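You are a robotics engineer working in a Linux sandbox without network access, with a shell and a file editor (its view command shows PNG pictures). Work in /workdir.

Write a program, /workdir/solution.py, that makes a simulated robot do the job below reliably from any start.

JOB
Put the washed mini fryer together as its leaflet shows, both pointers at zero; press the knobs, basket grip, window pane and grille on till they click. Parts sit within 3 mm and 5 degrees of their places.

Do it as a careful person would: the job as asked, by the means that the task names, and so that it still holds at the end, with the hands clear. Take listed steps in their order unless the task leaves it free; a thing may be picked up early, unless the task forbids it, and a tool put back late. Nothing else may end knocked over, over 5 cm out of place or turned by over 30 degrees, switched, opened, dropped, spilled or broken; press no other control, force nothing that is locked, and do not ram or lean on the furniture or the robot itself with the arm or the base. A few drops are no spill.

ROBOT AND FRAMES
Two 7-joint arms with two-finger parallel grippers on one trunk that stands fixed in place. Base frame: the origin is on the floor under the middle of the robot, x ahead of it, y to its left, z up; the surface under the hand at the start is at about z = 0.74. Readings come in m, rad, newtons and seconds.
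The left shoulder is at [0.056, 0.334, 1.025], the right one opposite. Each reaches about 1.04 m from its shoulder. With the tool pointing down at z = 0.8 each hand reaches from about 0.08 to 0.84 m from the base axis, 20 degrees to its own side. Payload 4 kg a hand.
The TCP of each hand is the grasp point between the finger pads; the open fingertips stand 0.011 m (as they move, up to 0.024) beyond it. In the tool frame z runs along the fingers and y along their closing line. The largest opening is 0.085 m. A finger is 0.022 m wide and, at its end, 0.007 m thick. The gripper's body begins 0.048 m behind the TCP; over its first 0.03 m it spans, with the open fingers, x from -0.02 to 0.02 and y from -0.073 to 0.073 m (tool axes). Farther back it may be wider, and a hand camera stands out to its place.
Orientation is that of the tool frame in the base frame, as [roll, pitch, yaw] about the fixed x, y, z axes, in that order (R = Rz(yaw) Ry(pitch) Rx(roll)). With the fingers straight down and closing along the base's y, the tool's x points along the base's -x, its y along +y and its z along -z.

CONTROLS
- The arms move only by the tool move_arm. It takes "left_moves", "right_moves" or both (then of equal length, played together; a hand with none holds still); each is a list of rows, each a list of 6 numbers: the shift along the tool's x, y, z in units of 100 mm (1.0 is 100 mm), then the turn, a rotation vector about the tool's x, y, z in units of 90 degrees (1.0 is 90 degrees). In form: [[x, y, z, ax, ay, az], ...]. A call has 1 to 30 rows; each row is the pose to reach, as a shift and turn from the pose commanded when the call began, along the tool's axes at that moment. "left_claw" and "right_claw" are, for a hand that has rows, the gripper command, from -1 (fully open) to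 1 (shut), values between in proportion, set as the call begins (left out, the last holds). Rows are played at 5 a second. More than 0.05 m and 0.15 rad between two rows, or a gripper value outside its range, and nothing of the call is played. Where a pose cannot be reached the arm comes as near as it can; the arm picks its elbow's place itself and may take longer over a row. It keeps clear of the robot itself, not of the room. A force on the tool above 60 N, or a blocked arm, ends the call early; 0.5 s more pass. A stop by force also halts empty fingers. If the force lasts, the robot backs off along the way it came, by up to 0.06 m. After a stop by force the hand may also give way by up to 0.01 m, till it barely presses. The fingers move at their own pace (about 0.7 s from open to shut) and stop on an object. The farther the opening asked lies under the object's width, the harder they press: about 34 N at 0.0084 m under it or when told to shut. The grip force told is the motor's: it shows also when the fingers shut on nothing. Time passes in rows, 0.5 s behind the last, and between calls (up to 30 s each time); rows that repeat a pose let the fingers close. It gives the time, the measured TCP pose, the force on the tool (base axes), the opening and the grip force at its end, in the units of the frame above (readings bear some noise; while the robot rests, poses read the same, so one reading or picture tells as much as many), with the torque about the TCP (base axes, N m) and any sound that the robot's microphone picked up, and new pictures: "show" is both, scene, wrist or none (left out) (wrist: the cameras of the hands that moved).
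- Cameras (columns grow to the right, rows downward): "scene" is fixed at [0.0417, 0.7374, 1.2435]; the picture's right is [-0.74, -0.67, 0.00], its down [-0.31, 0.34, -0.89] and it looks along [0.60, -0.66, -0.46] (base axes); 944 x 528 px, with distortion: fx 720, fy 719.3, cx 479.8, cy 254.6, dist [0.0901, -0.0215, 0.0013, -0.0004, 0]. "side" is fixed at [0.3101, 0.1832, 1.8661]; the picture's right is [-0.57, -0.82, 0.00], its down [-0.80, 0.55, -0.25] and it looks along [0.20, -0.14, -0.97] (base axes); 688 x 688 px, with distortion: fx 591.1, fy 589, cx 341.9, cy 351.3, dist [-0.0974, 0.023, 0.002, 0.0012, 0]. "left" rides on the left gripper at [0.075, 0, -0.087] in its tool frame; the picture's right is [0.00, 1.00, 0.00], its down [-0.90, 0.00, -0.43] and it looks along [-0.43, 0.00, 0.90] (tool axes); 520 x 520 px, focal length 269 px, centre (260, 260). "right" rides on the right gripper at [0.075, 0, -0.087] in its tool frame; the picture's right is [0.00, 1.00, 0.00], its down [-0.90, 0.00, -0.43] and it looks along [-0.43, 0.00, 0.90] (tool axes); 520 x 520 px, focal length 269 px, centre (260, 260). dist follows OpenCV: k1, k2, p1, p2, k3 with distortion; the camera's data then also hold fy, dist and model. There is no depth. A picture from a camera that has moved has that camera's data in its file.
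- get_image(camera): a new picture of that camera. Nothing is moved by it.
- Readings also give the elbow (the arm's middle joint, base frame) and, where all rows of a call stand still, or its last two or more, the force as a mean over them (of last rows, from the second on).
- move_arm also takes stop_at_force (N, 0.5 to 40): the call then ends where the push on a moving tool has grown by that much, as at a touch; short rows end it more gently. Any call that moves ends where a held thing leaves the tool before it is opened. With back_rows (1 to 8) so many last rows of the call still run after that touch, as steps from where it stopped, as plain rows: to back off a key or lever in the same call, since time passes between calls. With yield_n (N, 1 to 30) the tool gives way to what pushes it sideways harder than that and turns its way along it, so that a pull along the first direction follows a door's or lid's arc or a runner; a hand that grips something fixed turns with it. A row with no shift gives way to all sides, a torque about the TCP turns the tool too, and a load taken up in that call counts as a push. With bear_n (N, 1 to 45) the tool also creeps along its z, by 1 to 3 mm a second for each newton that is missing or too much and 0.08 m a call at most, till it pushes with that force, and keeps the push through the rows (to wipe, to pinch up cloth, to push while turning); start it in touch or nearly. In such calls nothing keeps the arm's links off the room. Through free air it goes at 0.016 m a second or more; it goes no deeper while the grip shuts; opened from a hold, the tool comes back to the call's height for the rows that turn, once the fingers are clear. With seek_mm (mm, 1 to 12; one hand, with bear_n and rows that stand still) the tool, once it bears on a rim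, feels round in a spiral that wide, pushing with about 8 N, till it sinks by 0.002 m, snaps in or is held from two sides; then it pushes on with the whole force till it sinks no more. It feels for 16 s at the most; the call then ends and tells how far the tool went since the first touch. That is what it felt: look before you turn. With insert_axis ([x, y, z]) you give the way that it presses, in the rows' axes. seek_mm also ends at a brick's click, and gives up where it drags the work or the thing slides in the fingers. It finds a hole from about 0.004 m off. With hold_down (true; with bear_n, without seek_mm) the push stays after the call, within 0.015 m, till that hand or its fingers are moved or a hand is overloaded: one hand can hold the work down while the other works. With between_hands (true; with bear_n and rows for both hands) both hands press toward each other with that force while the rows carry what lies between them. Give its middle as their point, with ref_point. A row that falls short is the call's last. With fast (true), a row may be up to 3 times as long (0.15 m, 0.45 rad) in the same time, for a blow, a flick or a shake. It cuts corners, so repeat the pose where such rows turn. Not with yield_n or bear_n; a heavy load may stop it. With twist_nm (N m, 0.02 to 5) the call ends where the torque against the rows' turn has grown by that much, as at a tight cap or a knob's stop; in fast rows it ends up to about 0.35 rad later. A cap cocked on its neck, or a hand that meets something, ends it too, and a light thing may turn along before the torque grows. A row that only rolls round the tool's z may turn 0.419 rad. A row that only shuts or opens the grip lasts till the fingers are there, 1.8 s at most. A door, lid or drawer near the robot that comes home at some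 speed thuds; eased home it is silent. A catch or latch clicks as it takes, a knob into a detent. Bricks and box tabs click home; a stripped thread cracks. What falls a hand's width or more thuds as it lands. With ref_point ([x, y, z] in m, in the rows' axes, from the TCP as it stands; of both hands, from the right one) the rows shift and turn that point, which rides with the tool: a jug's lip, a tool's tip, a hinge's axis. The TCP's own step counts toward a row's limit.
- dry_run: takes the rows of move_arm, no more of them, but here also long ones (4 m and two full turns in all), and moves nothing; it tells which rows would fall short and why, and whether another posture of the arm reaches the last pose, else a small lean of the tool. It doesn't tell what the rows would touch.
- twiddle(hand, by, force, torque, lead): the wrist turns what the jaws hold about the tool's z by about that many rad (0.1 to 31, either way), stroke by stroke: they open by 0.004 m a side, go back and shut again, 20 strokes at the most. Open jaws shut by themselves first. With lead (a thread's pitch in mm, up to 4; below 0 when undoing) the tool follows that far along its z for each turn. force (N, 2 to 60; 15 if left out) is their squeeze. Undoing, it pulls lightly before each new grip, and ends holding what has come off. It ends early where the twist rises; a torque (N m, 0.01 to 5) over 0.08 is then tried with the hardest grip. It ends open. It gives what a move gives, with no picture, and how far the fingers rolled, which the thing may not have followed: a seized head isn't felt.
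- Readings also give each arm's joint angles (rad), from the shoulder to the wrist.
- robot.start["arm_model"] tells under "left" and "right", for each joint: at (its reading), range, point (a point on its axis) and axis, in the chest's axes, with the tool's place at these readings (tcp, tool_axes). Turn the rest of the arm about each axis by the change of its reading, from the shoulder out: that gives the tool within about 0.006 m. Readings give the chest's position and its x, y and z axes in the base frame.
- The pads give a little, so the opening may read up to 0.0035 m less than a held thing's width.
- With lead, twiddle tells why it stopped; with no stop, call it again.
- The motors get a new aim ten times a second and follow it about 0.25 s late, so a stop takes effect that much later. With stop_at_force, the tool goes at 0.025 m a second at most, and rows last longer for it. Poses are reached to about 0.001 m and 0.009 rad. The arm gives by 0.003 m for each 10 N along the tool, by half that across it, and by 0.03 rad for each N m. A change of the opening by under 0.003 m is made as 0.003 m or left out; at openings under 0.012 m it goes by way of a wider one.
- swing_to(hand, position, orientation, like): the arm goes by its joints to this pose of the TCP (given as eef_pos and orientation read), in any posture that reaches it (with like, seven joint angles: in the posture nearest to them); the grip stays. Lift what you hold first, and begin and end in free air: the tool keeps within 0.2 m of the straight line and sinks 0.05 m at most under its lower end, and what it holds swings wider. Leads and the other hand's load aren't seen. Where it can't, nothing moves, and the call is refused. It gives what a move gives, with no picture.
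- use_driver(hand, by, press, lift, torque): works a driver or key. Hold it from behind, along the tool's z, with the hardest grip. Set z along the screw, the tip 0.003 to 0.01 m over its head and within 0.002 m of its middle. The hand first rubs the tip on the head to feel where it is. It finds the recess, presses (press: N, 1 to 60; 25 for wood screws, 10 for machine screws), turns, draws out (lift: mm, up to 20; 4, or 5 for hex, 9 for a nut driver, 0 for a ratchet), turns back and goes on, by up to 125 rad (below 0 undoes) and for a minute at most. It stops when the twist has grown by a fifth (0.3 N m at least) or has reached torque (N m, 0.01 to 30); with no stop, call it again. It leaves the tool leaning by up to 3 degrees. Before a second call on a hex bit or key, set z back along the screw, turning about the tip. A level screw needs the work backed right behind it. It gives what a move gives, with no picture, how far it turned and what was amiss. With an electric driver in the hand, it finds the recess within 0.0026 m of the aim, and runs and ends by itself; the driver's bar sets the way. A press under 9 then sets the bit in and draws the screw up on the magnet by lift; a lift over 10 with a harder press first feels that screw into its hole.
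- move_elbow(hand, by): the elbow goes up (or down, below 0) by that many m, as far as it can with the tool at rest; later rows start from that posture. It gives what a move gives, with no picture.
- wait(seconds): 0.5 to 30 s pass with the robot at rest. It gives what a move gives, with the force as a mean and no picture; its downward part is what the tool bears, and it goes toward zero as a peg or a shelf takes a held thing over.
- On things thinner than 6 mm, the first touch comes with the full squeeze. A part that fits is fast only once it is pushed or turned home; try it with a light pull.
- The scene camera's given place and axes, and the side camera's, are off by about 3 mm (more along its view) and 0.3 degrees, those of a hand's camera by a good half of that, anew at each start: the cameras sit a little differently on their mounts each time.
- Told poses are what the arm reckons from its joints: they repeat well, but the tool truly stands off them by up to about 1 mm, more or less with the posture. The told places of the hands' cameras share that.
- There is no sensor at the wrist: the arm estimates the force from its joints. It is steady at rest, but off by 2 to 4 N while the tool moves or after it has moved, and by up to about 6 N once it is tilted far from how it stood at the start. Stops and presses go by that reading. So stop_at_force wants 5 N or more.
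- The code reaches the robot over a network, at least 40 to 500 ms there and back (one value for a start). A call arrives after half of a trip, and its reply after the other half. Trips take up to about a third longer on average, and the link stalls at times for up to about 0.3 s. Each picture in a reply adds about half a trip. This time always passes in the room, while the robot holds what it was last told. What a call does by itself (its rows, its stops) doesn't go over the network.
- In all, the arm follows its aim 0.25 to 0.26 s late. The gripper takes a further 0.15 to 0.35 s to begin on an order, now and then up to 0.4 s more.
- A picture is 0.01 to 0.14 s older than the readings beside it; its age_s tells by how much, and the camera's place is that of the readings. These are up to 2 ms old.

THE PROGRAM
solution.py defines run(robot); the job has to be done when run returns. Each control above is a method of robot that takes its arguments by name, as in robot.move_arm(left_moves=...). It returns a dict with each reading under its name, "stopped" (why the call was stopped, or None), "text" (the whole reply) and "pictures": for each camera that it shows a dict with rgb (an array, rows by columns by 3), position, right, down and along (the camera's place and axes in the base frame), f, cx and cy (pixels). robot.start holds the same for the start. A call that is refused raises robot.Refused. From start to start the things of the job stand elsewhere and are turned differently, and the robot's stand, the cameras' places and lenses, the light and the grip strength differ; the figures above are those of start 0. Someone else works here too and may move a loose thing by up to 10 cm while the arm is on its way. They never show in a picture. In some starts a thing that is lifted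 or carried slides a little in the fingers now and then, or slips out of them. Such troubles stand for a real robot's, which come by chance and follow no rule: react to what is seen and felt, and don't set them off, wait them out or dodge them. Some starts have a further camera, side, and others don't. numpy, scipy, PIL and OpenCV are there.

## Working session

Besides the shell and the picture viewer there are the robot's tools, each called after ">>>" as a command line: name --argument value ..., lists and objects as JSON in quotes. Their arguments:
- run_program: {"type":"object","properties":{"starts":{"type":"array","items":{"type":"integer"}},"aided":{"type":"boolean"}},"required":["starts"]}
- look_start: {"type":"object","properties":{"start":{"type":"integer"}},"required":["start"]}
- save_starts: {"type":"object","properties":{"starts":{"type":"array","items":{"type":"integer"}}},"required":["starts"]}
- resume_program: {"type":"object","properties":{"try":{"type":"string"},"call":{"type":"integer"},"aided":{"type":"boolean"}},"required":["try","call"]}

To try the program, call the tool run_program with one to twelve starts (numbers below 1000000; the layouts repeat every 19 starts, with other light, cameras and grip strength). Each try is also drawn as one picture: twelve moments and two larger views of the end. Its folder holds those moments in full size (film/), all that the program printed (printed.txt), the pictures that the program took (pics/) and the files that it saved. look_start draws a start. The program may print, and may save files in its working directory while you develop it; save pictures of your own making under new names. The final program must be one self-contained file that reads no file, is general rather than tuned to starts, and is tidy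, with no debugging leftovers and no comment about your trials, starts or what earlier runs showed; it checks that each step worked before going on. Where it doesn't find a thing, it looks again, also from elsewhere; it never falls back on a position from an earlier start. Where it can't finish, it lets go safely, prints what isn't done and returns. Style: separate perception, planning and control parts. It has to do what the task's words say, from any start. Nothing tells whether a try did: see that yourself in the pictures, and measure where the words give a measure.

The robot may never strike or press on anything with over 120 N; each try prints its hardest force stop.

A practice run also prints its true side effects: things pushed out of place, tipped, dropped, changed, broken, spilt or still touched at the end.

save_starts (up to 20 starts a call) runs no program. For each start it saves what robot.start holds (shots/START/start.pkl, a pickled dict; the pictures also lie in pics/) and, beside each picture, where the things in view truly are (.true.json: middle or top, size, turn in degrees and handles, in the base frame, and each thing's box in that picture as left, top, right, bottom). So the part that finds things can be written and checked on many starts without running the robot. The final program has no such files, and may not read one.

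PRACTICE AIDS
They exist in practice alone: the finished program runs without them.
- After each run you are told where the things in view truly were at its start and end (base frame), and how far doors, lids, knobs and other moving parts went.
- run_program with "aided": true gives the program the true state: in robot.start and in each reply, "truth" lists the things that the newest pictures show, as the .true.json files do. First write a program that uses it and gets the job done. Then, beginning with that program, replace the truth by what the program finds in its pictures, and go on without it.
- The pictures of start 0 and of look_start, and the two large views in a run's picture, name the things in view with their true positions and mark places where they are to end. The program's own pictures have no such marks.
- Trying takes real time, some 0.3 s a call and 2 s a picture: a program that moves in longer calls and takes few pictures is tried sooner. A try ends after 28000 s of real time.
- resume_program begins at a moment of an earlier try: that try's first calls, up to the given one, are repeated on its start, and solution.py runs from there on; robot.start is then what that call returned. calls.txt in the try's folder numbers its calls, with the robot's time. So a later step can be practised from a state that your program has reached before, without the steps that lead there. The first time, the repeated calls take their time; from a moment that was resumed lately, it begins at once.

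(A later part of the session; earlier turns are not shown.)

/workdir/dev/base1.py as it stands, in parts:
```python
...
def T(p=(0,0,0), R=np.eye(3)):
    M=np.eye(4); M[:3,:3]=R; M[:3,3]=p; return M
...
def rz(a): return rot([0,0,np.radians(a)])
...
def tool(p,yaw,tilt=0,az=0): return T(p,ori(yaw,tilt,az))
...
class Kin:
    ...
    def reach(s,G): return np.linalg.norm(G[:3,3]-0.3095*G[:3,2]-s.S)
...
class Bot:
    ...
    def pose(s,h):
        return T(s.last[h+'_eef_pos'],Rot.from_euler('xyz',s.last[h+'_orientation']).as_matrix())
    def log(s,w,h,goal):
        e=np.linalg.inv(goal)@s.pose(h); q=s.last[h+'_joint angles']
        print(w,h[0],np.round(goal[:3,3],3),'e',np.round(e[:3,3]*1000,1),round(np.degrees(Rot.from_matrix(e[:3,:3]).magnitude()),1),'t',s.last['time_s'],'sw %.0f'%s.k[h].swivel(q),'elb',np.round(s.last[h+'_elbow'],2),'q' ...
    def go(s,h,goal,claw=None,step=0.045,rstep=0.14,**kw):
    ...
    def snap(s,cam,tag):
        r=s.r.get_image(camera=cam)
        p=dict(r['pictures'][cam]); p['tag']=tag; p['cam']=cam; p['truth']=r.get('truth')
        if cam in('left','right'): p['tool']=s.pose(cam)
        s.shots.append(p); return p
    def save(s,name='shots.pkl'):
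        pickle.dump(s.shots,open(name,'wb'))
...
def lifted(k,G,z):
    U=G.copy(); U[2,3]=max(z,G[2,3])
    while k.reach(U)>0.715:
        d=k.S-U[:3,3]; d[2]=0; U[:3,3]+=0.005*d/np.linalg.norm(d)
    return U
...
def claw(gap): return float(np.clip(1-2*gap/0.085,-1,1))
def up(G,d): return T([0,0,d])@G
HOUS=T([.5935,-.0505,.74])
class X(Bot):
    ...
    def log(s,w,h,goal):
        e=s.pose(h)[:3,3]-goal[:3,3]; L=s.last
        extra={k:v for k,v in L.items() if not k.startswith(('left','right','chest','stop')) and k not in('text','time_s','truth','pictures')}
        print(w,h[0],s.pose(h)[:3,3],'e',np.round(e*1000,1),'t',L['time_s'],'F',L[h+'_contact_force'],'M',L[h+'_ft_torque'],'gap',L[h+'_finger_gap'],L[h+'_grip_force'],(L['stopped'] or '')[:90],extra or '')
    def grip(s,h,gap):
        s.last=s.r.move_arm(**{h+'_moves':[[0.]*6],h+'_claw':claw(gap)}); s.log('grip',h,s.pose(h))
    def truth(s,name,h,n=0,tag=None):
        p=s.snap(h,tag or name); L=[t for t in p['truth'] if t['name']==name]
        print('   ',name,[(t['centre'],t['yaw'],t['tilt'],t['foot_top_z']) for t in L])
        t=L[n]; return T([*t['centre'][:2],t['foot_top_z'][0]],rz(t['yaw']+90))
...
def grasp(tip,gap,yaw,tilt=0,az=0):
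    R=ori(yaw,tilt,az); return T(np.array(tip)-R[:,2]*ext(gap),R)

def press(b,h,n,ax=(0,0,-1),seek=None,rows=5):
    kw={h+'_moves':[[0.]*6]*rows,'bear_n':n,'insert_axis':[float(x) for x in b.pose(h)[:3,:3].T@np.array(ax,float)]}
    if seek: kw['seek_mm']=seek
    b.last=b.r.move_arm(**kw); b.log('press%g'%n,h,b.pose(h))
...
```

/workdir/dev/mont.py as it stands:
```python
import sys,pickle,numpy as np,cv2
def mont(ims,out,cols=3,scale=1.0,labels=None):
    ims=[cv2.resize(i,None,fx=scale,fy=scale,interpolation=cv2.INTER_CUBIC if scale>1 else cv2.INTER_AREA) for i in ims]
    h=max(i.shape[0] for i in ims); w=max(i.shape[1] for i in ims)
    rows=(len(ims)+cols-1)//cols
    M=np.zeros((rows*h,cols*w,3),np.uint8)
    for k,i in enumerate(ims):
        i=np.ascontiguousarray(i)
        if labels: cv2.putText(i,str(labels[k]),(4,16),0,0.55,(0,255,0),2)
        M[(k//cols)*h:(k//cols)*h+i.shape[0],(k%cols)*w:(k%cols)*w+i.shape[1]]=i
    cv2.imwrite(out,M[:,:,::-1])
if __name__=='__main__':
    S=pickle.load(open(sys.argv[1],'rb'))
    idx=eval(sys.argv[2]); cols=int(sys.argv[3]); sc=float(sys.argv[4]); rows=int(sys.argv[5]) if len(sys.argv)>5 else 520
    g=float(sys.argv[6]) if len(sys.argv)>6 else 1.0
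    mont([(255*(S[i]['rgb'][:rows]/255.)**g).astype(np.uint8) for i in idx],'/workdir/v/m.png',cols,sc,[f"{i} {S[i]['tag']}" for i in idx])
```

```bash
cd /workdir; cut -c1-250 runs/008_start0/printed.txt | sed 's/stopped in row/STOP/; s/the force on the tool changed.*c *{/{/' | head -90
```

```text
press9 l [ 0.7103 -0.0212  0.9381] e [0. 0. 0.] t 139.8 F [0.3, -1.9, 8.3] M [0.16, 0.32, 0.02] gap 0.0256 33.6  
press12 l [ 0.7106 -0.0215  0.938 ] e [0. 0. 0.] t 141.5 F [0.0, -0.9, 11.1] M [0.21, 0.3, 0.02] gap 0.0256 33.5  
press16 l [ 0.711  -0.0215  0.9378] e [0. 0. 0.] t 143.2 F [-0.2, -0.6, 15.3] M [0.13, 0.25, -0.02] gap 0.0256 33.0  
press20 l [ 0.7108 -0.0215  0.9369] e [0. 0. 0.] t 144.8 F [-3.5, 1.5, 19.7] M [0.07, 0.35, 0.02] gap 0.0256 33.7  {'heard': 'snap'}
press26 l [ 0.711  -0.0216  0.9368] e [0. 0. 0.] t 146.5 F [-5.4, 2.2, 25.2] M [0.22, 0.09, 0.06] gap 0.0256 34.1  
    pointer knob [0.72, -0.022, 0.917] -90.0 0 [0.908, 0.925]
go l [ 0.7111 -0.0216  0.9368] e [ 0.1  0.  -6. ] t 147.7 F [-3.1, 0.8, 18.6] M [0.19, -0.03, 0.02] gap 0.0256 33.4  
    pointer knob [0.72, -0.022, 0.917] -90.0 1 [0.908, 0.925]
    heating unit [([0.637, -0.05, 0.849], -90.0, 0, [0.78, 0.918])]
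go l [ 0.7111 -0.0217  0.9368] e [ 0.1 -0.1  0. ] t 149.1 F [-2.2, 0.9, 19.0] M [0.24, 0.11, -0.16] gap 0.0256 33.9  
grip l [ 0.7119 -0.0217  0.9365] e [0. 0. 0.] t 150.8 F [-0.6, 0.4, 1.2] M [0.04, 0.19, -0.13] gap 0.0404 0.0  
go l [ 0.71   -0.0204  0.9597] e [ -1.9   1.3 -16.8] t 151.8 F [0.7, 1.3, 1.9] M [-0.07, 0.28, -0.21] gap 0.0404 0.0  
go l [ 0.7116 -0.0781  0.9624] e [-0.4 -0.1 -0.3] t 153.4 F [1.1, 1.9, -0.6] M [-0.19, 0.28, -0.39] gap 0.0 23.9  
go l [ 0.7127 -0.0789  0.9515] e [ 0.7 -0.9  2.8] t 154.6 F [-1.2, -0.8, 4.3] M [0.18, 0.12, -0.09] gap 0.0 24.1  
    pointer knob [0.719, -0.078, 0.918] -84.0 0 [0.909, 0.926]
go l [ 0.7119 -0.0772  0.9795] e [-0.1  0.8 -3.2] t 155.8 F [-0.8, -1.2, 1.3] M [0.21, 0.1, -0.1] gap 0.0 23.9  
grip l [ 0.7117 -0.0773  0.9801] e [0. 0. 0.] t 157.3 F [-1.3, -0.1, -0.6] M [0.13, 0.04, -0.18] gap 0.04 0.1  
go l [ 0.7091 -0.078   0.9373] e [ 0.   0.  -0.5] t 159.7 F [0.0, -0.6, 2.1] M [0.01, 0.17, 0.04] gap 0.04 0.0  
grip l [ 0.7091 -0.078   0.9378] e [0. 0. 0.] t 161.6 F [0.0, -0.7, 2.2] M [0.0, 0.19, 0.04] gap 0.0256 33.5  
go l [ 0.7094 -0.0774  0.9377] e [ 0.3 -0.2 -0.1] t 162.5 F [1.4, -0.7, 1.7] M [0.13, 0.29, -0.22] gap 0.0256 33.8  
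    pointer knob [0.719, -0.078, 0.918] -89.0 0 [0.909, 0.927]
    heating unit [([0.636, -0.05, 0.848], -90.0, 0, [0.78, 0.917])]
grip l [ 0.7094 -0.0774  0.9378] e [0. 0. 0.] t 164.3 F [1.6, -1.0, 1.4] M [0.11, 0.28, -0.24] gap 0.04 0.2  
go l [ 0.7094 -0.077   0.997 ] e [ 0.   0.4 -0.8] t 165.4 F [1.5, 0.6, 0.5] M [0.04, 0.39, -0.07] gap 0.04 0.2  
    pointer knob [0.719, -0.078, 0.918] -90.0 0 [0.909, 0.926]
go l [ 0.6877 -0.0641  1.0507] e [-0.5 -0.4  0.7] t 166.8 F [0.6, -0.4, 0.5] M [0.14, 0.18, -0.21] gap 0.0404 0.1  
go l [0.4215 0.313  1.0478] e [0.4 1.  0.5] t 170.6 F [0.8, -1.2, 1.2] M [0.25, 0.22, -0.1] gap 0.0404 0.1  
    small mesh basket [([0.493, 0.341, 0.786], -68.0, 0, [0.74, 0.833])]
go l [0.4216 0.3129 0.8772] e [ 0.5  0.9 -0.1] t 172.3 F [-0.6, -1.5, 1.9] M [0.26, -0.03, -0.01] gap 0.0304 0.1  
go l [0.4217 0.3119 0.8468] e [ 0.6 -0.1 -0.5] t 174.5 F [1.1, -0.5, 2.3] M [0.17, 0.29, -0.17] gap 0.03 0.0  
grip l [0.4215 0.3117 0.8471] e [0. 0. 0.] t 175.9 F [-1.9, -1.0, 1.8] M [0.18, -0.07, -0.08] gap 0.014 33.9  
go l [0.4212 0.3121 0.867 ] e [ 0.1  0.1 -0.3] t 176.8 F [1.8, -1.1, -0.5] M [0.06, 0.39, -0.1] gap 0.014 33.8  
    small mesh basket [([0.493, 0.342, 0.806], -68.0, 1, [0.758, 0.853])]
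go l [0.4199 0.3131 0.9931] e [-1.2  1.1  0.8] t 179.2 F [1.8, 1.3, -0.8] M [-0.15, 0.52, -0.13] gap 0.014 34.0  
    small mesh basket [([0.492, 0.342, 0.932], -67.0, 1, [0.885, 0.98])]
go l [ 0.481  -0.0503  0.9928] e [2.  0.2 0.5] t 184.3 F [0.7, 0.2, -0.4] M [-0.03, 0.25, -0.22] gap 0.014 34.0  
    small mesh basket [([0.558, -0.05, 0.932], -89.0, 1, [0.885, 0.98])]
go l [ 0.4788 -0.0507  0.8969] e [-0.2 -0.2  5.6] t 189.5 F [1.1, -0.6, 0.5] M [0.37, 0.4, -0.15] gap 0.014 33.9 STOP 11 (left hand): the force on the tool changed by as much as was asked; the  
    small mesh basket [([0.557, -0.05, 0.836], -89.0, 0, [0.789, 0.883])]
grip l [ 0.4788 -0.0507  0.8969] e [0. 0. 0.] t 191.2 F [0.5, -1.9, 1.1] M [0.55, 0.24, -0.14] gap 0.0304 0.2  
go l [ 0.4788 -0.0507  0.9569] e [ 0.  0. -0.] t 192.3 F [-0.8, 0.1, -0.1] M [0.07, -0.01, -0.09] gap 0.0304 0.1  
    small mesh basket [([0.557, -0.051, 0.835], -90.0, 1, [0.787, 0.883])]
go l [ 0.4797 -0.0506  1.0071] e [0.9 0.1 0.2] t 193.7 F [1.3, 0.0, -0.4] M [-0.05, 0.27, -0.25] gap 0.0304 0.1  
swing l [0.6499 0.2617 0.9886] e [ 0.3 -0.3  0.1] t 205.1 F [1.1, -0.4, 1.9] M [0.05, 0.21, -0.18] gap 0.0304 0.2  
go l [0.6491 0.2619 0.8485] e [-0.5 -0.1  0. ] t 206.6 F [0.2, -0.4, 1.3] M [-0.01, 0.15, -0.02] gap 0.0452 0.2  
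    basket grip [([0.651, 0.302, 0.749], 178.0, 0, [0.74, 0.758])]
go l [0.6497 0.2616 0.7983] e [ 0.1 -0.4 -0.2] t 207.9 F [-0.1, 0.0, 2.2] M [0.07, 0.2, -0.23] gap 0.0452 0.1  
go l [0.6491 0.2625 0.7687] e [-0.5  0.5  0.2] t 209.8 F [1.1, 0.6, 2.6] M [0.03, 0.17, -0.06] gap 0.0452 0.0  
grip l [0.6494 0.2622 0.7685] e [0. 0. 0.] t 211.6 F [-0.4, -1.1, 1.8] M [0.26, 0.0, -0.14] gap 0.0228 33.7  
go l [0.6481 0.2618 0.9689] e [-1.5 -0.2  0.4] t 213.3 F [-0.5, 1.2, 0.6] M [-0.17, 0.08, -0.15] gap 0.0228 34.2  
go l [ 0.4823 -0.0517  0.9645] e [ 2.8 -0.7 -2. ] t 216.4 F [0.7, 1.0, -1.1] M [-0.28, 0.22, -0.07] gap 0.0228 33.4  
go l [ 0.4785 -0.0513  0.916 ] e [-1.  -0.3 -0.5] t 217.4 F [0.1, 0.0, 1.5] M [-0.03, -0.04, -0.21] gap 0.0228 34.0  
    basket grip [([0.439, -0.052, 0.897], -89.0, 0, [0.888, 0.906])]
go l [ 0.4794 -0.0507  0.9009] e [-0.1  0.3  7.4] t 219.7 F [1.1, -0.3, 1.8] M [0.07, 0.23, -0.25] gap 0.0228 33.5 STOP 1 (left hand): the force on the tool changed by as much as was asked; the c 
    basket grip [([0.44, -0.051, 0.882], -89.0, 0, [0.872, 0.891])]
press9 l [ 0.4795 -0.0512  0.9004] e [0. 0. 0.] t 221.6 F [-0.5, 0.8, 8.9] M [0.13, 0.24, -0.24] gap 0.0228 34.1  
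press12 l [ 0.4795 -0.0515  0.9004] e [0. 0. 0.] t 223.2 F [-1.2, 1.7, 12.2] M [0.15, 0.28, -0.25] gap 0.0228 33.9  
press16 l [ 0.4795 -0.0515  0.9002] e [0. 0. 0.] t 224.9 F [-1.1, 1.4, 16.5] M [0.15, 0.24, -0.25] gap 0.0228 33.8  
press20 l [ 0.4796 -0.0512  0.8993] e [0. 0. 0.] t 226.6 F [-1.9, 3.8, 18.9] M [0.0, 0.45, -0.24] gap 0.0228 33.8  {'heard': 'snap'}
press26 l [ 0.4798 -0.0514  0.8992] e [0. 0. 0.] t 228.3 F [-5.6, 3.7, 27.1] M [0.28, 0.01, -0.22] gap 0.0228 33.7  
    basket grip [([0.441, -0.052, 0.88], -90.0, 0, [0.871, 0.889])]
grip l [ 0.4795 -0.0512  0.8993] e [0. 0. 0.] t 230.7 F [-0.1, 1.0, -1.0] M [-0.12, 0.07, -0.19] gap 0.04 0.0  
go l [ 0.48   -0.051   0.9636] e [  0.5   0.2 -15.7] t 231.8 F [0.6, 0.9, 0.0] M [0.11, 0.19, -0.06] gap 0.04 0.0  
    basket grip [([0.44, -0.052, 0.881], -90.0, 1, [0.871, 0.891])]
    small mesh basket [([0.557, -0.051, 0.835], -90.0, 1, [0.787, 0.883])]
go l [0.4491 0.3003 1.0502] e [-0.9  0.3  0.2] t 235.2 F [1.0, 0.3, 0.0] M [0.09, 0.11, -0.21] gap 0.04 0.1  
```

```bash
cd /workdir; tail -1 runs/008_start0/calls.txt; cat > dev/e7.py <<'E'
def pr(b,h,ns=(9,12,16,20,26,32)):
    for n in ns:
        press(b,h,n)
        if b.last.get('heard'): break
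def run(robot):
    b=X(robot); L,R='left','right'
    g=grasp([0,0,0.039],0.013,-90); P=T([.509,-.413,.74],rz(6))
    b.go(R,up(P@g,0.2)); P=b.truth('mini fryer cover',R); b.go(R,up(P@g,0.03),claw=claw(0.03)); b.go(R,P@g,stop_at_force=8); b.grip(R,0)
    b.go(R,up(P@g,0.02)); b.truth('mini fryer cover',R); b.go(R,up(P@g,0.19)); 
    G=HOUS@T([0,0,0.115]); b.go(R,up(G@g,0.075)); b.go(R,up(G@g,0.025)); b.truth('mini fryer cover',R); b.snap('scene','c'); b.go(R,up(G@g,-0.015),stop_at_force=6); b.truth('mini fryer cover',R)
    b.grip(R,0.03); b.go(R,up(b.pose(R),0.1)); C=b.truth('mini fryer cover',R)
    # pane
    g=grasp([0,0,0.003],0.05,-90); P=T([.713,-.368,.74],rz(19))
    b.go(R,up(P@g,0.23)); b.go(R,up(P@g,0.08),claw=claw(0.066)); P=b.truth('window pane',R); b.go(R,up(P@g,0.025)); b.go(R,P@g,stop_at_force=8); b.grip(R,0); b.snap(R,'held')
    b.go(R,up(P@g,0.21)); G=C@T([-0.0482,0,0.017]); b.go(R,up(G@g,0.07)); b.go(R,up(G@g,0.04)); b.truth('window pane',R); b.snap('scene','p'); b.go(R,up(G@g,-0.005),stop_at_force=6); b.truth('window pane',R); b.snap('scene','p')
    pr(b,R); b.truth('window pane',R); b.grip(R,0.056); b.go(R,up(b.pose(R),0.1)); b.truth('window pane',R); b.truth('mini fryer cover',R)
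    b.go(R,tool([0.5,-0.35,1.0],-90))
    # pale pad: tool leaning along the closing line
    P=T([.776,.225,.753],rz(-18)); g=grasp([0,0,0.0005],0.037,-90,5,0)
    b.go(L,up(P@g,0.2)@T([0,0.03,0])); b.go(L,up(P@g,0.06),claw=claw(0.052)); P=b.truth('grease filter pad',L); print(b.k[L].reach(P@g)); b.go(L,up(P@g,0.02)); b.go(L,P@g,stop_at_force=8); b.grip(L,0.034); b.snap(L,'pad'); b.grip(L,0.0); b.snap(L,'pad'); b.grip(L,0.032)
    b.go(L,up(P@g,0.02)); b.truth('grease filter pad',L)
    G=C@T([0.0515,0,0.022]); print(b.k[L].reach(G@g))
    b.go(L,lifted(b.k[L],b.pose(L),0.96)); b.go(L,up(G@g,0.05)); b.go(L,up(G@g,0.02)); b.truth('grease filter pad',L); b.go(L,up(G@g,-0.004),stop_at_force=6); b.truth('grease filter pad',L); b.snap('scene','pad')
    b.grip(L,0.046); b.go(L,up(b.pose(L),0.05)); b.truth('grease filter pad',L)
    b.go(L,tool([0.5,0.3,1.0],-90))
    b.save()
E
cat dev/base1.py dev/e7.py > solution.py
```

```text
150 235.2 s move_arm
```

>>> resume_program --try "008_start0" --call 150 --aided true

```text
start 0: the program ran to its end; ended at 314 s after 66 calls; force stops 0; side effects: none; picture: runs/009_start0/film.png
truly, at the start (base frame, m): enamel oil pan middle [0.553, 0.147, 0.786], turned -85.0 degrees; heating unit middle [0.556, -0.228, 0.809], turned -84.0 degrees; small mesh basket middle [0.493, 0.341, 0.786], turned -68.0 degrees; mini fryer cover middle [0.509, -0.413, 0.767], turned -84.0 degrees; grease filter pad middle [0.776, 0.225, 0.756], turned -108.0 degrees; charcoal filter pad middle [0.81, 0.335, 0.756], turned -108.0 degrees; pointer knob middle [0.701, 0.217, 0.748], turned -96.0 degrees; pointer knob middle [0.699, 0.125, 0.748], turned -97.0 degrees; basket grip middle [0.651, 0.302, 0.749], turned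 178.0 degrees; window pane middle [0.713, -0.368, 0.746], turned -71.0 degrees; vent grille middle [0.89, -0.376, 0.746], turned -71.0 degrees; mini fryer housing middle [0.603, -0.05, 0.803], turned -90.0 degrees; golden spring roll middle [0.546, 0.495, 0.755], turned -3.0 degrees; golden spring roll middle [0.543, 0.543, 0.755], turned 2.0 degrees; small nugget middle [0.641, 0.503, 0.754], turned 4.0 degrees
truly, at the end (base frame, m): enamel oil pan middle [0.594, -0.051, 0.817], turned -90.0 degrees; heating unit middle [0.634, -0.05, 0.847], turned -90.0 degrees; small mesh basket middle [0.556, -0.051, 0.835], turned -90.0 degrees; mini fryer cover middle [0.594, -0.05, 0.883], turned -90.0 degrees; grease filter pad middle [0.646, -0.05, 0.881], turned -90.0 degrees; charcoal filter pad middle [0.81, 0.335, 0.756], turned -108.0 degrees; pointer knob middle [0.714, -0.022, 0.917], turned -90.0 degrees; pointer knob middle [0.714, -0.078, 0.918], turned -91.0 degrees; basket grip middle [0.44, -0.052, 0.881], turned -90.0 degrees; window pane middle [0.546, -0.05, 0.881], turned -90.0 degrees; vent grille middle [0.89, -0.376, 0.746], turned -71.0 degrees; golden spring roll middle [0.546, 0.495, 0.755], turned -3.0 degrees; golden spring roll middle [0.543, 0.543, 0.755], turned 2.0 degrees; small nugget middle [0.641, 0.503, 0.754], turned 4.0 degrees; small nugget middle [0.709, 0.503, 0.754], turned -3.0 degrees; golden spring roll middle [0.546, 0.591, 0.755], turned -2.0 degrees
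15, 0.05] gap 0.0556 0.1  
go r [ 0.5454 -0.0502  0.9836] e [  0.    0.  -15.4] t 284.5 F [0.3, -2.4, 1.3] M [0.34, -0.01, -0.1] gap 0.056 0.0  
    window pane [([0.546, -0.05, 0.881], -90.0, 0, [0.874, 0.887])]
    mini fryer cover [([0.594, -0.05, 0.883], -90.0, 0, [0.856, 0.91])]
go r [ 0.4996 -0.3492  0.9988] e [-0.4  0.8 -1.2] t 287.9 F [1.2, -2.3, 0.5] M [0.14, 0.14, -0.12] gap 0.056 0.0  
go l [0.7608 0.2265 0.9868] e [-41.7  10.1   7.5] t 291.0 F [0.9, 1.6, 0.5] M [-0.25, 0.25, -0.04] gap 0.04 0.0  
go l [0.7738 0.2252 0.8378] e [-0.3 -0.4  1.1] t 293.0 F [0.8, -0.4, -0.4] M [0.01, 0.34, -0.17] gap 0.052 0.1  
    grease filter pad [([0.776, 0.225, 0.756], -108.0, 0, [0.753, 0.76])]
0.6976915082579153
go l [0.7751 0.2258 0.7989] e [1.  0.2 2.2] t 294.1 F [1.7, 0.9, 2.8] M [-0.01, 0.35, -0.12] gap 0.052 0.1  
go l [0.7727 0.2248 0.7736] e [-1.4 -0.8 -3.1] t 295.9 F [2.1, 0.2, 0.6] M [0.04, 0.48, -0.21] gap 0.052 0.1  
grip l [0.7736 0.2259 0.7739] e [0. 0. 0.] t 297.3 F [0.5, 1.3, -0.3] M [-0.08, 0.15, -0.26] gap 0.0384 11.8  
grip l [0.7737 0.2259 0.774 ] e [0. 0. 0.] t 298.9 F [0.5, 1.3, -0.3] M [-0.11, 0.17, -0.25] gap 0.0384 32.8  
grip l [0.7737 0.2259 0.7739] e [0. 0. 0.] t 300.5 F [0.5, 1.3, -0.3] M [-0.06, 0.18, -0.26] gap 0.0384 21.1  
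go l [0.7737 0.2256 0.7964] e [-0.4 -0.  -0.3] t 301.4 F [2.0, 0.4, -0.2] M [0.0, 0.55, 0.0] gap 0.0384 21.1  
    grease filter pad [([0.776, 0.225, 0.78], -108.0, 1, [0.776, 0.784])]
0.6987652829170069
go l [0.7481 0.2291 0.9607] e [-0.9 -0.1  0.7] t 303.1 F [2.3, 0.6, 1.6] M [-0.02, 0.44, -0.27] gap 0.0384 21.2  
go l [ 0.6428 -0.0499  0.9514] e [-0.7  0.1 -0.3] t 305.2 F [1.0, -1.0, -0.8] M [0.2, 0.11, -0.25] gap 0.0384 21.0  
go l [ 0.644  -0.0502  0.9218] e [ 0.5 -0.2  0.1] t 306.2 F [2.5, -0.1, 0.6] M [0.18, 0.42, -0.08] gap 0.0384 21.2  
    grease filter pad [([0.646, -0.051, 0.905], -90.0, 1, [0.901, 0.909])]
go l [ 0.6438 -0.0499  0.9018] e [0.3 0.1 4.1] t 308.1 F [0.7, 1.0, 5.9] M [0.19, 0.23, -0.12] gap 0.0384 21.5  
    grease filter pad [([0.646, -0.05, 0.885], -90.0, 1, [0.881, 0.889])]
grip l [ 0.6436 -0.0499  0.9017] e [0. 0. 0.] t 310.3 F [0.6, -0.2, 1.5] M [0.11, 0.18, -0.08] gap 0.0464 0.0  
go l [ 0.6433 -0.0495  0.9464] e [-0.3  0.4 -5.3] t 311.4 F [0.3, -0.9, 1.4] M [0.31, 0.12, -0.22] gap 0.0464 0.0  
    grease filter pad [([0.646, -0.05, 0.881], -90.0, 0, [0.878, 0.885])]
go l [0.5016 0.3004 1.0005] e [1.6 0.4 0.5] t 314.4 F [0.8, -0.1, 1.8] M [-0.11, 0.18, -0.24] gap 0.0464 0.0
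```

```bash
cd /workdir; cut -c1-250 runs/009_start0/printed.txt | sed 's/stopped in row/STOP/; s/(.*hand): the force on the tool changed.*;//' | head -48
```

```text
go r [ 0.5089 -0.4137  1.0032] e [-0.1 -0.7 -0.6] t 236.6 F [-0.5, -1.4, 1.7] M [-0.01, -0.25, 0.01] gap 0.0756 0.0  
    mini fryer cover [([0.509, -0.413, 0.767], -84.0, 0, [0.74, 0.794])]
go r [ 0.5091 -0.4124  0.8338] e [0.1 0.6 0. ] t 239.6 F [-0.2, -1.4, 0.8] M [0.26, -0.12, -0.07] gap 0.0304 0.1  
go r [ 0.5087 -0.4135  0.8041] e [-0.3 -0.5  0.3] t 241.5 F [0.9, -0.6, -0.1] M [0.1, -0.03, -0.21] gap 0.0304 0.0  
grip r [ 0.5087 -0.4134  0.8044] e [0. 0. 0.] t 242.9 F [0.6, -1.1, -0.5] M [0.25, -0.15, -0.25] gap 0.014 33.7  
go r [ 0.5085 -0.4136  0.8236] e [-0.5 -0.6 -0.2] t 243.8 F [0.7, -0.6, -1.9] M [-0.06, 0.08, -0.18] gap 0.014 33.7  
    mini fryer cover [([0.509, -0.413, 0.786], -84.0, 0, [0.759, 0.813])]
go r [ 0.5097 -0.4123  0.9945] e [0.7 0.7 0.7] t 245.5 F [-1.2, 0.4, -3.3] M [-0.22, -0.1, -0.01] gap 0.014 34.4  
go r [ 0.595  -0.0505  0.9921] e [ 1.5  0.  -1.7] t 248.0 F [0.2, 0.1, -3.1] M [-0.04, -0.06, -0.19] gap 0.014 33.5  
go r [ 0.5937 -0.0507  0.9437] e [ 0.2 -0.2 -0.1] t 249.1 F [0.2, -1.0, -2.2] M [0.08, -0.01, -0.2] gap 0.014 33.5  
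    mini fryer cover [([0.593, -0.05, 0.907], -90.0, 0, [0.88, 0.934])]
go r [ 0.5939 -0.0512  0.9203] e [ 0.4 -0.7 16.5] t 251.7 F [0.2, -1.9, -1.2] M [0.23, -0.01, -0.25] gap 0.014 34.0 STOP 1  the  
    mini fryer cover [([0.594, -0.051, 0.883], -90.0, 0, [0.856, 0.91])]
grip r [ 0.5939 -0.0513  0.9207] e [0. 0. 0.] t 253.0 F [0.3, -1.3, 0.1] M [0.1, 0.05, -0.19] gap 0.0304 0.1  
go r [ 0.5932 -0.0509  1.0197] e [-0.7  0.4 -1. ] t 254.3 F [-0.2, -1.0, -0.7] M [0.07, -0.17, -0.14] gap 0.0304 0.1  
    mini fryer cover [([0.594, -0.05, 0.883], -90.0, 0, [0.856, 0.91])]
go r [ 0.7145 -0.3676  0.995 ] e [1.5 0.4 0.7] t 256.8 F [-1.1, -0.3, 1.1] M [0.04, -0.25, 0.02] gap 0.0304 0.0  
go r [ 0.7138 -0.369   0.8457] e [ 0.8 -1.   1.4] t 258.3 F [0.5, -1.0, 1.4] M [0.05, -0.11, -0.22] gap 0.0664 0.0  
    window pane [([0.713, -0.368, 0.746], -71.0, 0, [0.74, 0.753])]
go r [ 0.712  -0.368   0.7867] e [-1.   0.  -2.6] t 259.7 F [0.1, 1.2, 1.6] M [-0.28, -0.16, -0.13] gap 0.0664 0.1  
go r [ 0.7135 -0.3678  0.7645] e [0.5 0.2 0.2] t 261.3 F [-0.4, -0.8, 1.4] M [-0.06, -0.2, -0.09] gap 0.0664 0.1  
grip r [ 0.7135 -0.3677  0.7648] e [0. 0. 0.] t 263.2 F [-0.6, -0.9, 1.4] M [-0.04, -0.21, -0.1] gap 0.05 33.9  
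go r [ 0.7123 -0.3684  0.9753] e [-0.7 -0.4  1. ] t 265.2 F [0.6, -0.7, -2.0] M [0.07, -0.08, -0.17] gap 0.05 33.8  
go r [ 0.547  -0.05    0.9669] e [ 1.2  0.  -0.4] t 267.5 F [0.1, -1.4, 1.1] M [0.0, -0.07, 0.0] gap 0.05 33.3  
go r [ 0.5465 -0.0496  0.9382] e [0.7 0.4 0.9] t 268.3 F [-0.2, -1.1, 1.1] M [-0.02, -0.24, 0.13] gap 0.05 34.4  
    window pane [([0.546, -0.049, 0.919], -90.0, 0, [0.912, 0.926])]
go r [ 0.5449 -0.0504  0.9006] e [-0.9 -0.4  8.3] t 271.5 F [0.2, -0.2, 2.3] M [0.07, -0.32, -0.01] gap 0.05 34.1 STOP 2  the  
    window pane [([0.545, -0.05, 0.882], -90.0, 0, [0.875, 0.889])]
press9 r [ 0.5457 -0.0501  0.9001] e [0. 0. 0.] t 273.9 F [-2.1, -1.7, 10.0] M [0.07, -0.26, 0.02] gap 0.05 34.1  
press12 r [ 0.5457 -0.0501  0.9001] e [0. 0. 0.] t 275.6 F [-1.6, -1.2, 12.5] M [0.05, -0.21, -0.03] gap 0.05 33.5  
press16 r [ 0.5457 -0.05    0.9001] e [0. 0. 0.] t 277.3 F [-2.4, -1.7, 15.6] M [0.02, -0.16, -0.03] gap 0.05 33.6  
press20 r [ 0.5458 -0.05    0.9   ] e [0. 0. 0.] t 278.9 F [-4.2, -2.8, 19.8] M [0.04, -0.23, -0.05] gap 0.05 33.6  
press26 r [ 0.5457 -0.0502  0.899 ] e [0. 0. 0.] t 280.7 F [-7.0, -4.8, 25.4] M [-0.01, -0.14, -0.04] gap 0.05 34.2  {'heard': 'snap'}
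    window pane [([0.545, -0.05, 0.881], -90.0, 0, [0.874, 0.887])]
grip r [ 0.5454 -0.0502  0.899 ] e [0. 0. 0.] t 283.0 F [0.5, 0.6, 2.1] M [-0.07, -0.15, 0.05] gap 0.0556 0.1  
go r [ 0.5454 -0.0502  0.9836] e [  0.    0.  -15.4] t 284.5 F [0.3, -2.4, 1.3] M [0.34, -0.01, -0.1] gap 0.056 0.0  
    window pane [([0.546, -0.05, 0.881], -90.0, 0, [0.874, 0.887])]
    mini fryer cover [([0.594, -0.05, 0.883], -90.0, 0, [0.856, 0.91])]
go r [ 0.4996 -0.3492  0.9988] e [-0.4  0.8 -1.2] t 287.9 F [1.2, -2.3, 0.5] M [0.14, 0.14, -0.12] gap 0.056 0.0  
go l [0.7608 0.2265 0.9868] e [-41.7  10.1   7.5] t 291.0 F [0.9, 1.6, 0.5] M [-0.25, 0.25, -0.04] gap 0.04 0.0  
go l [0.7738 0.2252 0.8378] e [-0.3 -0.4  1.1] t 293.0 F [0.8, -0.4, -0.4] M [0.01, 0.34, -0.17] gap 0.052 0.1  
    grease filter pad [([0.776, 0.225, 0.756], -108.0, 0, [0.753, 0.76])]
0.6976915082579153
go l [0.7751 0.2258 0.7989] e [1.  0.2 2.2] t 294.1 F [1.7, 0.9, 2.8] M [-0.01, 0.35, -0.12] gap 0.052 0.1  
go l [0.7727 0.2248 0.7736] e [-1.4 -0.8 -3.1] t 295.9 F [2.1, 0.2, 0.6] M [0.04, 0.48, -0.21] gap 0.052 0.1  
grip l [0.7736 0.2259 0.7739] e [0. 0. 0.] t 297.3 F [0.5, 1.3, -0.3] M [-0.08, 0.15, -0.26] gap 0.0384 11.8  
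grip l [0.7737 0.2259 0.774 ] e [0. 0. 0.] t 298.9 F [0.5, 1.3, -0.3] M [-0.11, 0.17, -0.25] gap 0.0384 32.8  
grip l [0.7737 0.2259 0.7739] e [0. 0. 0.] t 300.5 F [0.5, 1.3, -0.3] M [-0.06, 0.18, -0.26] gap 0.0384 21.1  
```

```bash
cd /workdir; tail -1 runs/009_start0/calls.txt; cat >> dev/base1.py <<'E'
class Y(X):
    """tracks the commanded pose"""
    def go(s,h,goal,claw=None,step=0.045,rstep=0.14,rest=1,**kw):
        if not hasattr(s,'cmd'): s.cmd={}
        a=s.cmd.get(h); a=s.pose(h) if a is None else a
        d=np.linalg.inv(a)@goal; rv=Rot.from_matrix(d[:3,:3]).as_rotvec()
        n=max(1,int(np.ceil(max(np.linalg.norm(d[:3,3])/step,np.linalg.norm(rv)/rstep))))
        rows=[list(d[:3,3]*10*(i+1)/n)+list(rv/(np.pi/2)*(i+1)/n) for i in range(n)]; rows+=[rows[-1]]*rest
        kw[h+'_moves']=[[float(x) for x in r] for r in rows]
        if claw is not None: kw[h+'_claw']=claw
        s.last=s.r.move_arm(**kw); s.log('go',h,goal); s.cmd[h]=None if s.last['stopped'] else goal
def pr(b,h,ns=(9,12,16,20,26,32)):
    for n in ns:
        press(b,h,n)
        if b.last.get('heard'): break
    b.cmd[h]=None
E
cat > dev/e8.py <<'E'
def run(robot):
    b=Y(robot); L,R='left','right'; C=T([.594,-.050,.856])
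    P=T([.81,.335,.753],rz(-18)); g=grasp([0,0,-0.0012],0.037,-90,18,0)
    b.go(L,up(P@g,0.12),claw=claw(0.052)); b.snap(L,'board'); b.go(L,up(P@g,0.03)); b.go(L,P@g,stop_at_force=8); b.grip(L,0.0); b.truth('charcoal filter pad',L)
    b.go(L,up(P@g,0.02)); b.truth('charcoal filter pad',L)
    G=C@T([0.0515,0,0.029])
    b.go(L,lifted(b.k[L],b.pose(L),0.96)); b.snap(L,'board'); b.go(L,up(G@g,0.05)); b.go(L,up(G@g,0.02)); b.truth('charcoal filter pad',L); b.go(L,up(G@g,-0.004),stop_at_force=6); b.truth('charcoal filter pad',L); b.snap('scene','pad')
    b.grip(L,0.044); b.go(L,b.pose(L)@T([0,0,-0.05])); b.truth('charcoal filter pad',L)
    b.go(L,tool([0.5,0.3,1.0],-90))
    # rake
    P=T([.89,-.376,.74],rz(19)); e=(P@T([0.026,0,0]))[:3,3]
    A=grasp([e[0]+0.036,e[1],0.74+0.009],0.04,180,33,0); print(b.k[R].reach(A),b.k[R].reach(up(A,0.03)))
    b.go(R,T([-0.1,0,0.12])@A,claw=claw(0.04)); b.snap(R,'rake'); b.go(R,T([-0.0,0,0.03])@A); b.snap(R,'rake'); b.go(R,A,stop_at_force=8); b.snap(R,'rake')
    b.go(R,T([-0.08,0,0])@A,step=0.012); b.truth('vent grille',R); b.go(R,T([-0.19,0,0])@A,step=0.012); b.truth('vent grille',R)
    b.go(R,T([-0.18,0,0])@A); b.go(R,T([-0.18,0,0.08])@A); P=b.truth('vent grille',R)
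    g=grasp([0,0,0.003],0.052,-90)
    b.go(R,up(P@g,0.08),claw=claw(0.068)); b.go(R,up(P@g,0.025)); b.go(R,P@g,stop_at_force=8); b.grip(R,0); b.snap(R,'held')
    b.go(R,up(P@g,0.21)); G=C@T([0.0515,0,0.028]); b.go(R,up(G@g,0.06)); b.go(R,up(G@g,0.025)); b.truth('vent grille',R); b.snap('scene','p'); b.go(R,up(G@g,-0.005),stop_at_force=6); b.truth('vent grille',R); b.snap('scene','p')
    pr(b,R); b.truth('vent grille',R); b.grip(R,0.058); b.go(R,up(b.pose(R),0.1)); b.truth('vent grille',R); b.truth('mini fryer cover',R)
    b.go(R,tool([0.5,-0.35,1.0],-90)); b.snap('scene','end')
    b.save()
E
cat dev/base1.py dev/e8.py > solution.py
```

```text
216 314.4 s move_arm
```

>>> resume_program --try "009_start0" --call 216 --aided true

```text
start 0: the program ran to its end; ended at 391 s after 59 calls; force stops 0; side effects: none; picture: runs/010_start0/film.png
truly, at the start (base frame, m): enamel oil pan middle [0.553, 0.147, 0.786], turned -85.0 degrees; heating unit middle [0.556, -0.228, 0.809], turned -84.0 degrees; small mesh basket middle [0.493, 0.341, 0.786], turned -68.0 degrees; mini fryer cover middle [0.509, -0.413, 0.767], turned -84.0 degrees; grease filter pad middle [0.776, 0.225, 0.756], turned -108.0 degrees; charcoal filter pad middle [0.81, 0.335, 0.756], turned -108.0 degrees; pointer knob middle [0.701, 0.217, 0.748], turned -96.0 degrees; pointer knob middle [0.699, 0.125, 0.748], turned -97.0 degrees; basket grip middle [0.651, 0.302, 0.749], turned 178.0 degrees; window pane middle [0.713, -0.368, 0.746], turned -71.0 degrees; vent grille middle [0.89, -0.376, 0.746], turned -71.0 degrees; mini fryer housing middle [0.603, -0.05, 0.803], turned -90.0 degrees; golden spring roll middle [0.546, 0.495, 0.755], turned -3.0 degrees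; golden spring roll middle [0.543, 0.543, 0.755], turned 2.0 degrees; small nugget middle [0.641, 0.503, 0.754], turned 4.0 degrees
truly, at the end (base frame, m): enamel oil pan middle [0.594, -0.051, 0.817], turned -90.0 degrees; heating unit middle [0.634, -0.049, 0.847], turned -90.0 degrees; small mesh basket middle [0.556, -0.051, 0.835], turned -90.0 degrees; mini fryer cover middle [0.593, -0.05, 0.883], turned -90.0 degrees; grease filter pad middle [0.645, -0.05, 0.881], turned -90.0 degrees; charcoal filter pad middle [0.661, -0.049, 0.898], turned -90.0 degrees; pointer knob middle [0.715, -0.022, 0.917], turned -91.0 degrees; pointer knob middle [0.714, -0.078, 0.918], turned -88.0 degrees; basket grip middle [0.439, -0.052, 0.881], turned -89.0 degrees; window pane middle [0.545, -0.05, 0.881], turned -90.0 degrees; vent grille middle [0.649, -0.049, 0.902], turned -90.0 degrees; golden spring roll middle [0.546, 0.495, 0.755], turned -3.0 degrees; golden spring roll middle [0.543, 0.543, 0.755], turned 2.0 degrees; small nugget middle [0.641, 0.503, 0.754], turned 4.0 degrees; small nugget middle [0.709, 0.503, 0.754], turned -3.0 degrees; golden spring roll middle [0.546, 0.591, 0.755], turned -2.0 degrees
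p 0.04 0.0  
    vent grille [([0.722, -0.405, 0.746], -76.0, 0, [0.74, 0.751])]
go r [ 0.7212 -0.4059  0.8442] e [-0.8 -0.9  0.3] t 360.3 F [1.7, -0.3, 1.6] M [0.0, 0.17, 0.01] gap 0.068 0.0  
go r [ 0.7214 -0.405   0.7893] e [-0.6  0.   0.4] t 361.6 F [0.5, -1.7, 1.3] M [0.16, -0.04, -0.04] gap 0.068 0.1  
go r [ 0.7218 -0.4052  0.764 ] e [-0.2 -0.2  0.1] t 363.5 F [-0.4, 0.3, 0.8] M [-0.25, -0.21, -0.05] gap 0.068 0.1  
grip r [ 0.7219 -0.4053  0.7645] e [0. 0. 0.] t 365.3 F [-0.3, 0.3, 0.8] M [-0.25, -0.19, -0.03] gap 0.052 33.6  
go r [ 0.7218 -0.4057  0.9753] e [-0.2 -0.7  1.4] t 367.6 F [-0.2, -0.2, -0.5] M [-0.09, -0.26, -0.06] gap 0.052 34.0  
go r [ 0.6454 -0.0501  0.9679] e [-0.1 -0.1 -0. ] t 370.4 F [-0.5, -0.9, -2.6] M [0.06, -0.22, -0.11] gap 0.052 34.1  
go r [ 0.6453 -0.0508  0.9327] e [-0.2 -0.8 -0.2] t 371.5 F [1.3, -0.4, -0.7] M [-0.24, 0.02, 0.01] gap 0.052 33.8  
    vent grille [([0.645, -0.05, 0.914], -90.0, 0, [0.909, 0.92])]
go r [ 0.646  -0.0507  0.9237] e [ 0.5 -0.7 20.8] t 373.6 F [0.6, -0.5, 1.4] M [-0.19, -0.22, 0.09] gap 0.052 33.8 stopped in row 1 (right hand): the force on the tool changed by as much as was asked; the  
    vent grille [([0.646, -0.05, 0.905], -90.0, 1, [0.899, 0.911])]
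press9 r [ 0.6469 -0.0507  0.9229] e [0. 0. 0.] t 375.8 F [0.0, -0.8, 7.9] M [-0.18, -0.55, 0.07] gap 0.052 33.5  
press12 r [ 0.6473 -0.0507  0.9225] e [0. 0. 0.] t 377.4 F [1.0, -0.5, 11.2] M [-0.18, -0.58, 0.09] gap 0.052 34.0  
press16 r [ 0.648  -0.0501  0.9217] e [0. 0. 0.] t 379.1 F [0.5, -1.2, 14.4] M [-0.24, -0.71, 0.07] gap 0.052 33.9  
press20 r [ 0.648  -0.05    0.9179] e [0. 0. 0.] t 380.8 F [0.0, -1.1, 18.1] M [-0.06, -0.64, 0.04] gap 0.0524 34.1  
press26 r [ 0.6483 -0.0498  0.9175] e [0. 0. 0.] t 382.5 F [0.1, -0.8, 26.0] M [-0.05, -0.46, 0.02] gap 0.0524 34.4  
press32 r [ 0.6484 -0.0496  0.9175] e [0. 0. 0.] t 384.1 F [-3.3, -2.3, 31.6] M [-0.15, -0.59, 0.02] gap 0.0524 33.7  
    vent grille [([0.649, -0.049, 0.902], -90.0, 7, [0.893, 0.91])]
grip r [ 0.6482 -0.0496  0.9178] e [0. 0. 0.] t 386.5 F [-0.8, -0.9, 0.0] M [0.17, -0.15, 0.08] gap 0.058 0.0  
go r [ 0.6481 -0.0492  0.992 ] e [ -0.1   0.4 -25.8] t 388.0 F [1.2, -1.1, 1.3] M [0.1, 0.0, -0.24] gap 0.0584 0.0  
    vent grille [([0.649, -0.049, 0.902], -90.0, 7, [0.893, 0.91])]
    mini fryer cover [([0.593, -0.05, 0.883], -90.0, 0, [0.856, 0.91])]
go r [ 0.4987 -0.3504  0.9819] e [ -1.3  -0.4 -18.1] t 391.1 F [1.0, -1.2, 1.1] M [-0.06, 0.09, -0.11] gap 0.0584 0.0
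```

```bash
cd /workdir; cut -c1-250 runs/010_start0/printed.txt | sed 's/stopped in row/STOP/; s/(.*hand): the force on the tool changed.*;//; s/M \[[^]]*\]//' | head -40
```

```text
go l [0.8027 0.3377 0.8927] e [-0.5  0.5 -1.2] t 316.9 F [0.6, -0.2, 1.2]  gap 0.0524 0.1  
go l [0.8028 0.3381 0.8029] e [-0.4  0.9 -1. ] t 318.6 F [1.1, 0.1, 0.1]  gap 0.0524 0.1  
go l [0.8022 0.338  0.7734] e [-1.   0.8 -0.5] t 320.7 F [1.6, -1.3, 3.7]  gap 0.0524 0.1  
grip l [0.8041 0.338  0.7813] e [0. 0. 0.] t 322.4 F [-0.8, -0.4, 11.5]  gap 0.0152 33.7  
    charcoal filter pad [([0.822, 0.332, 0.759], -108.0, 13, [0.751, 0.766])]
go l [0.8026 0.3378 0.7928] e [-0.6  0.6 -1.1] t 323.7 F [1.3, -1.4, -1.4]  gap 0.0088 34.1  
    charcoal filter pad [([0.821, 0.332, 0.763], -107.0, 38, [0.748, 0.778])]
go l [0.8025 0.339  0.9592] e [-0.1  1.2 -0.8] t 325.7 F [0.8, -0.5, 0.0]  gap 0.0088 33.5  
go l [ 0.6394 -0.0495  0.9553] e [ 1.1  0.5 -0.6] t 329.6 F [1.3, -0.7, -0.1]  gap 0.0088 33.8  
go l [ 0.6414 -0.0493  0.9298] e [3.1 0.7 3.9] t 330.6 F [0.7, -0.3, 7.4]  gap 0.0084 33.2  
    charcoal filter pad [([0.662, -0.05, 0.901], -90.0, 31, [0.888, 0.914])]
go l [ 0.6418 -0.0492  0.9297] e [ 3.5  0.8 27.8] t 332.2 F [0.7, -2.0, 3.4]  gap 0.0084 33.9 STOP 1  the c 
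    charcoal filter pad [([0.663, -0.05, 0.901], -90.0, 32, [0.887, 0.914])]
grip l [ 0.6397 -0.049   0.9291] e [0. 0. 0.] t 334.2 F [1.8, -3.0, 1.0]  gap 0.044 0.0  
go l [ 0.6247 -0.0491  0.9764] e [ 0.2 -0.1 -0.3] t 335.5 F [1.7, -0.1, 0.9]  gap 0.044 0.0  
    charcoal filter pad [([0.658, -0.05, 0.894], -90.0, 19, [0.885, 0.904])]
go l [0.4993 0.2984 0.9991] e [-0.7 -1.6 -0.9] t 339.2 F [0.6, 1.1, 1.2]  gap 0.044 0.0  
0.7105156845817903 0.7112732123273208
go r [ 0.8379 -0.3674  0.8876] e [-0.2  0.1 -0.6] t 342.4 F [-0.4, -0.6, 0.2]  gap 0.04 0.1  
go r [ 0.9377 -0.3687  0.7991] e [-0.4 -1.2  0.9] t 345.0 F [2.1, -2.0, -0.2]  gap 0.04 0.2  
go r [ 0.9372 -0.3689  0.7691] e [-0.9 -1.4  0.9] t 347.3 F [1.0, -2.7, 1.1]  gap 0.04 0.2  
go r [ 0.8574 -0.3687  0.7687] e [-0.7 -1.2  0.5] t 349.9 F [1.5, -1.1, 1.5]  gap 0.04 0.1  
    vent grille [([0.828, -0.388, 0.746], -74.0, 0, [0.74, 0.751])]
go r [ 0.7479 -0.3679  0.7681] e [-0.2 -0.4 -0.1] t 353.8 F [1.2, -0.7, 1.2]  gap 0.04 0.0  
    vent grille [([0.722, -0.405, 0.746], -76.0, 0, [0.74, 0.751])]
go r [ 0.7582 -0.3675  0.7686] e [0.1 0.  0.4] t 355.1 F [0.8, -1.5, 1.2]  gap 0.04 0.1  
go r [ 0.7575 -0.368   0.8486] e [-0.6 -0.5  0.4] t 356.4 F [0.7, -2.3, 0.4]  gap 0.04 0.0  
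    vent grille [([0.722, -0.405, 0.746], -76.0, 0, [0.74, 0.751])]
go r [ 0.7212 -0.4059  0.8442] e [-0.8 -0.9  0.3] t 360.3 F [1.7, -0.3, 1.6]  gap 0.068 0.0  
go r [ 0.7214 -0.405   0.7893] e [-0.6  0.   0.4] t 361.6 F [0.5, -1.7, 1.3]  gap 0.068 0.1  
go r [ 0.7218 -0.4052  0.764 ] e [-0.2 -0.2  0.1] t 363.5 F [-0.4, 0.3, 0.8]  gap 0.068 0.1  
grip r [ 0.7219 -0.4053  0.7645] e [0. 0. 0.] t 365.3 F [-0.3, 0.3, 0.8]  gap 0.052 33.6  
go r [ 0.7218 -0.4057  0.9753] e [-0.2 -0.7  1.4] t 367.6 F [-0.2, -0.2, -0.5]  gap 0.052 34.0  
go r [ 0.6454 -0.0501  0.9679] e [-0.1 -0.1 -0. ] t 370.4 F [-0.5, -0.9, -2.6]  gap 0.052 34.1  
go r [ 0.6453 -0.0508  0.9327] e [-0.2 -0.8 -0.2] t 371.5 F [1.3, -0.4, -0.7]  gap 0.052 33.8  
    vent grille [([0.645, -0.05, 0.914], -90.0, 0, [0.909, 0.92])]
go r [ 0.646  -0.0507  0.9237] e [ 0.5 -0.7 20.8] t 373.6 F [0.6, -0.5, 1.4]  gap 0.052 33.8 STOP 1  the  
    vent grille [([0.646, -0.05, 0.905], -90.0, 1, [0.899, 0.911])]
press9 r [ 0.6469 -0.0507  0.9229] e [0. 0. 0.] t 375.8 F [0.0, -0.8, 7.9]  gap 0.052 33.5  
press12 r [ 0.6473 -0.0507  0.9225] e [0. 0. 0.] t 377.4 F [1.0, -0.5, 11.2]  gap 0.052 34.0  
```

```bash
cd /workdir; python3 - <<'E'
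import pickle
S=pickle.load(open('/workdir/runs/010_start0/shots.pkl','rb')); print([(i,s['cam'][0],s['tag']) for i,s in enumerate(S)])
print([ (t['name'],t['centre'],t['size'],t['foot_top_z']) for s in S for t in s['truth'] if 'board' in t['name']][:1])
E
python3 dev/mont.py runs/010_start0/shots.pkl "[0,1,3,7,8,10,11,12,14]" 3 1.0 400 0.8
```

```text
[(0, 'l', 'board'), (1, 'l', 'charcoal filter pad'), (2, 'l', 'charcoal filter pad'), (3, 'l', 'board'), (4, 'l', 'charcoal filter pad'), (5, 'l', 'charcoal filter pad'), (6, 's', 'pad'), (7, 'l', 'charcoal filter pad'), (8, 'r', 'rake'), (9, 'r', 'rake'), (10, 'r', 'rake'), (11, 'r', 'vent grille'), (12, 'r', 'vent grille'), (13, 'r', 'vent grille'), (14, 'r', 'held'), (15, 'r', 'vent grille'), (16, 's', 'p'), (17, 'r', 'vent grille'), (18, 's', 'p'), (19, 'r', 'vent grille'), (20, 'r', 'vent grille'), (21, 'r', 'mini fryer cover'), (22, 's', 'end')]
[('drying board', [0.793, 0.28, 0.746], [0.21, 0.06, 0.013], [0.74, 0.753])]
```

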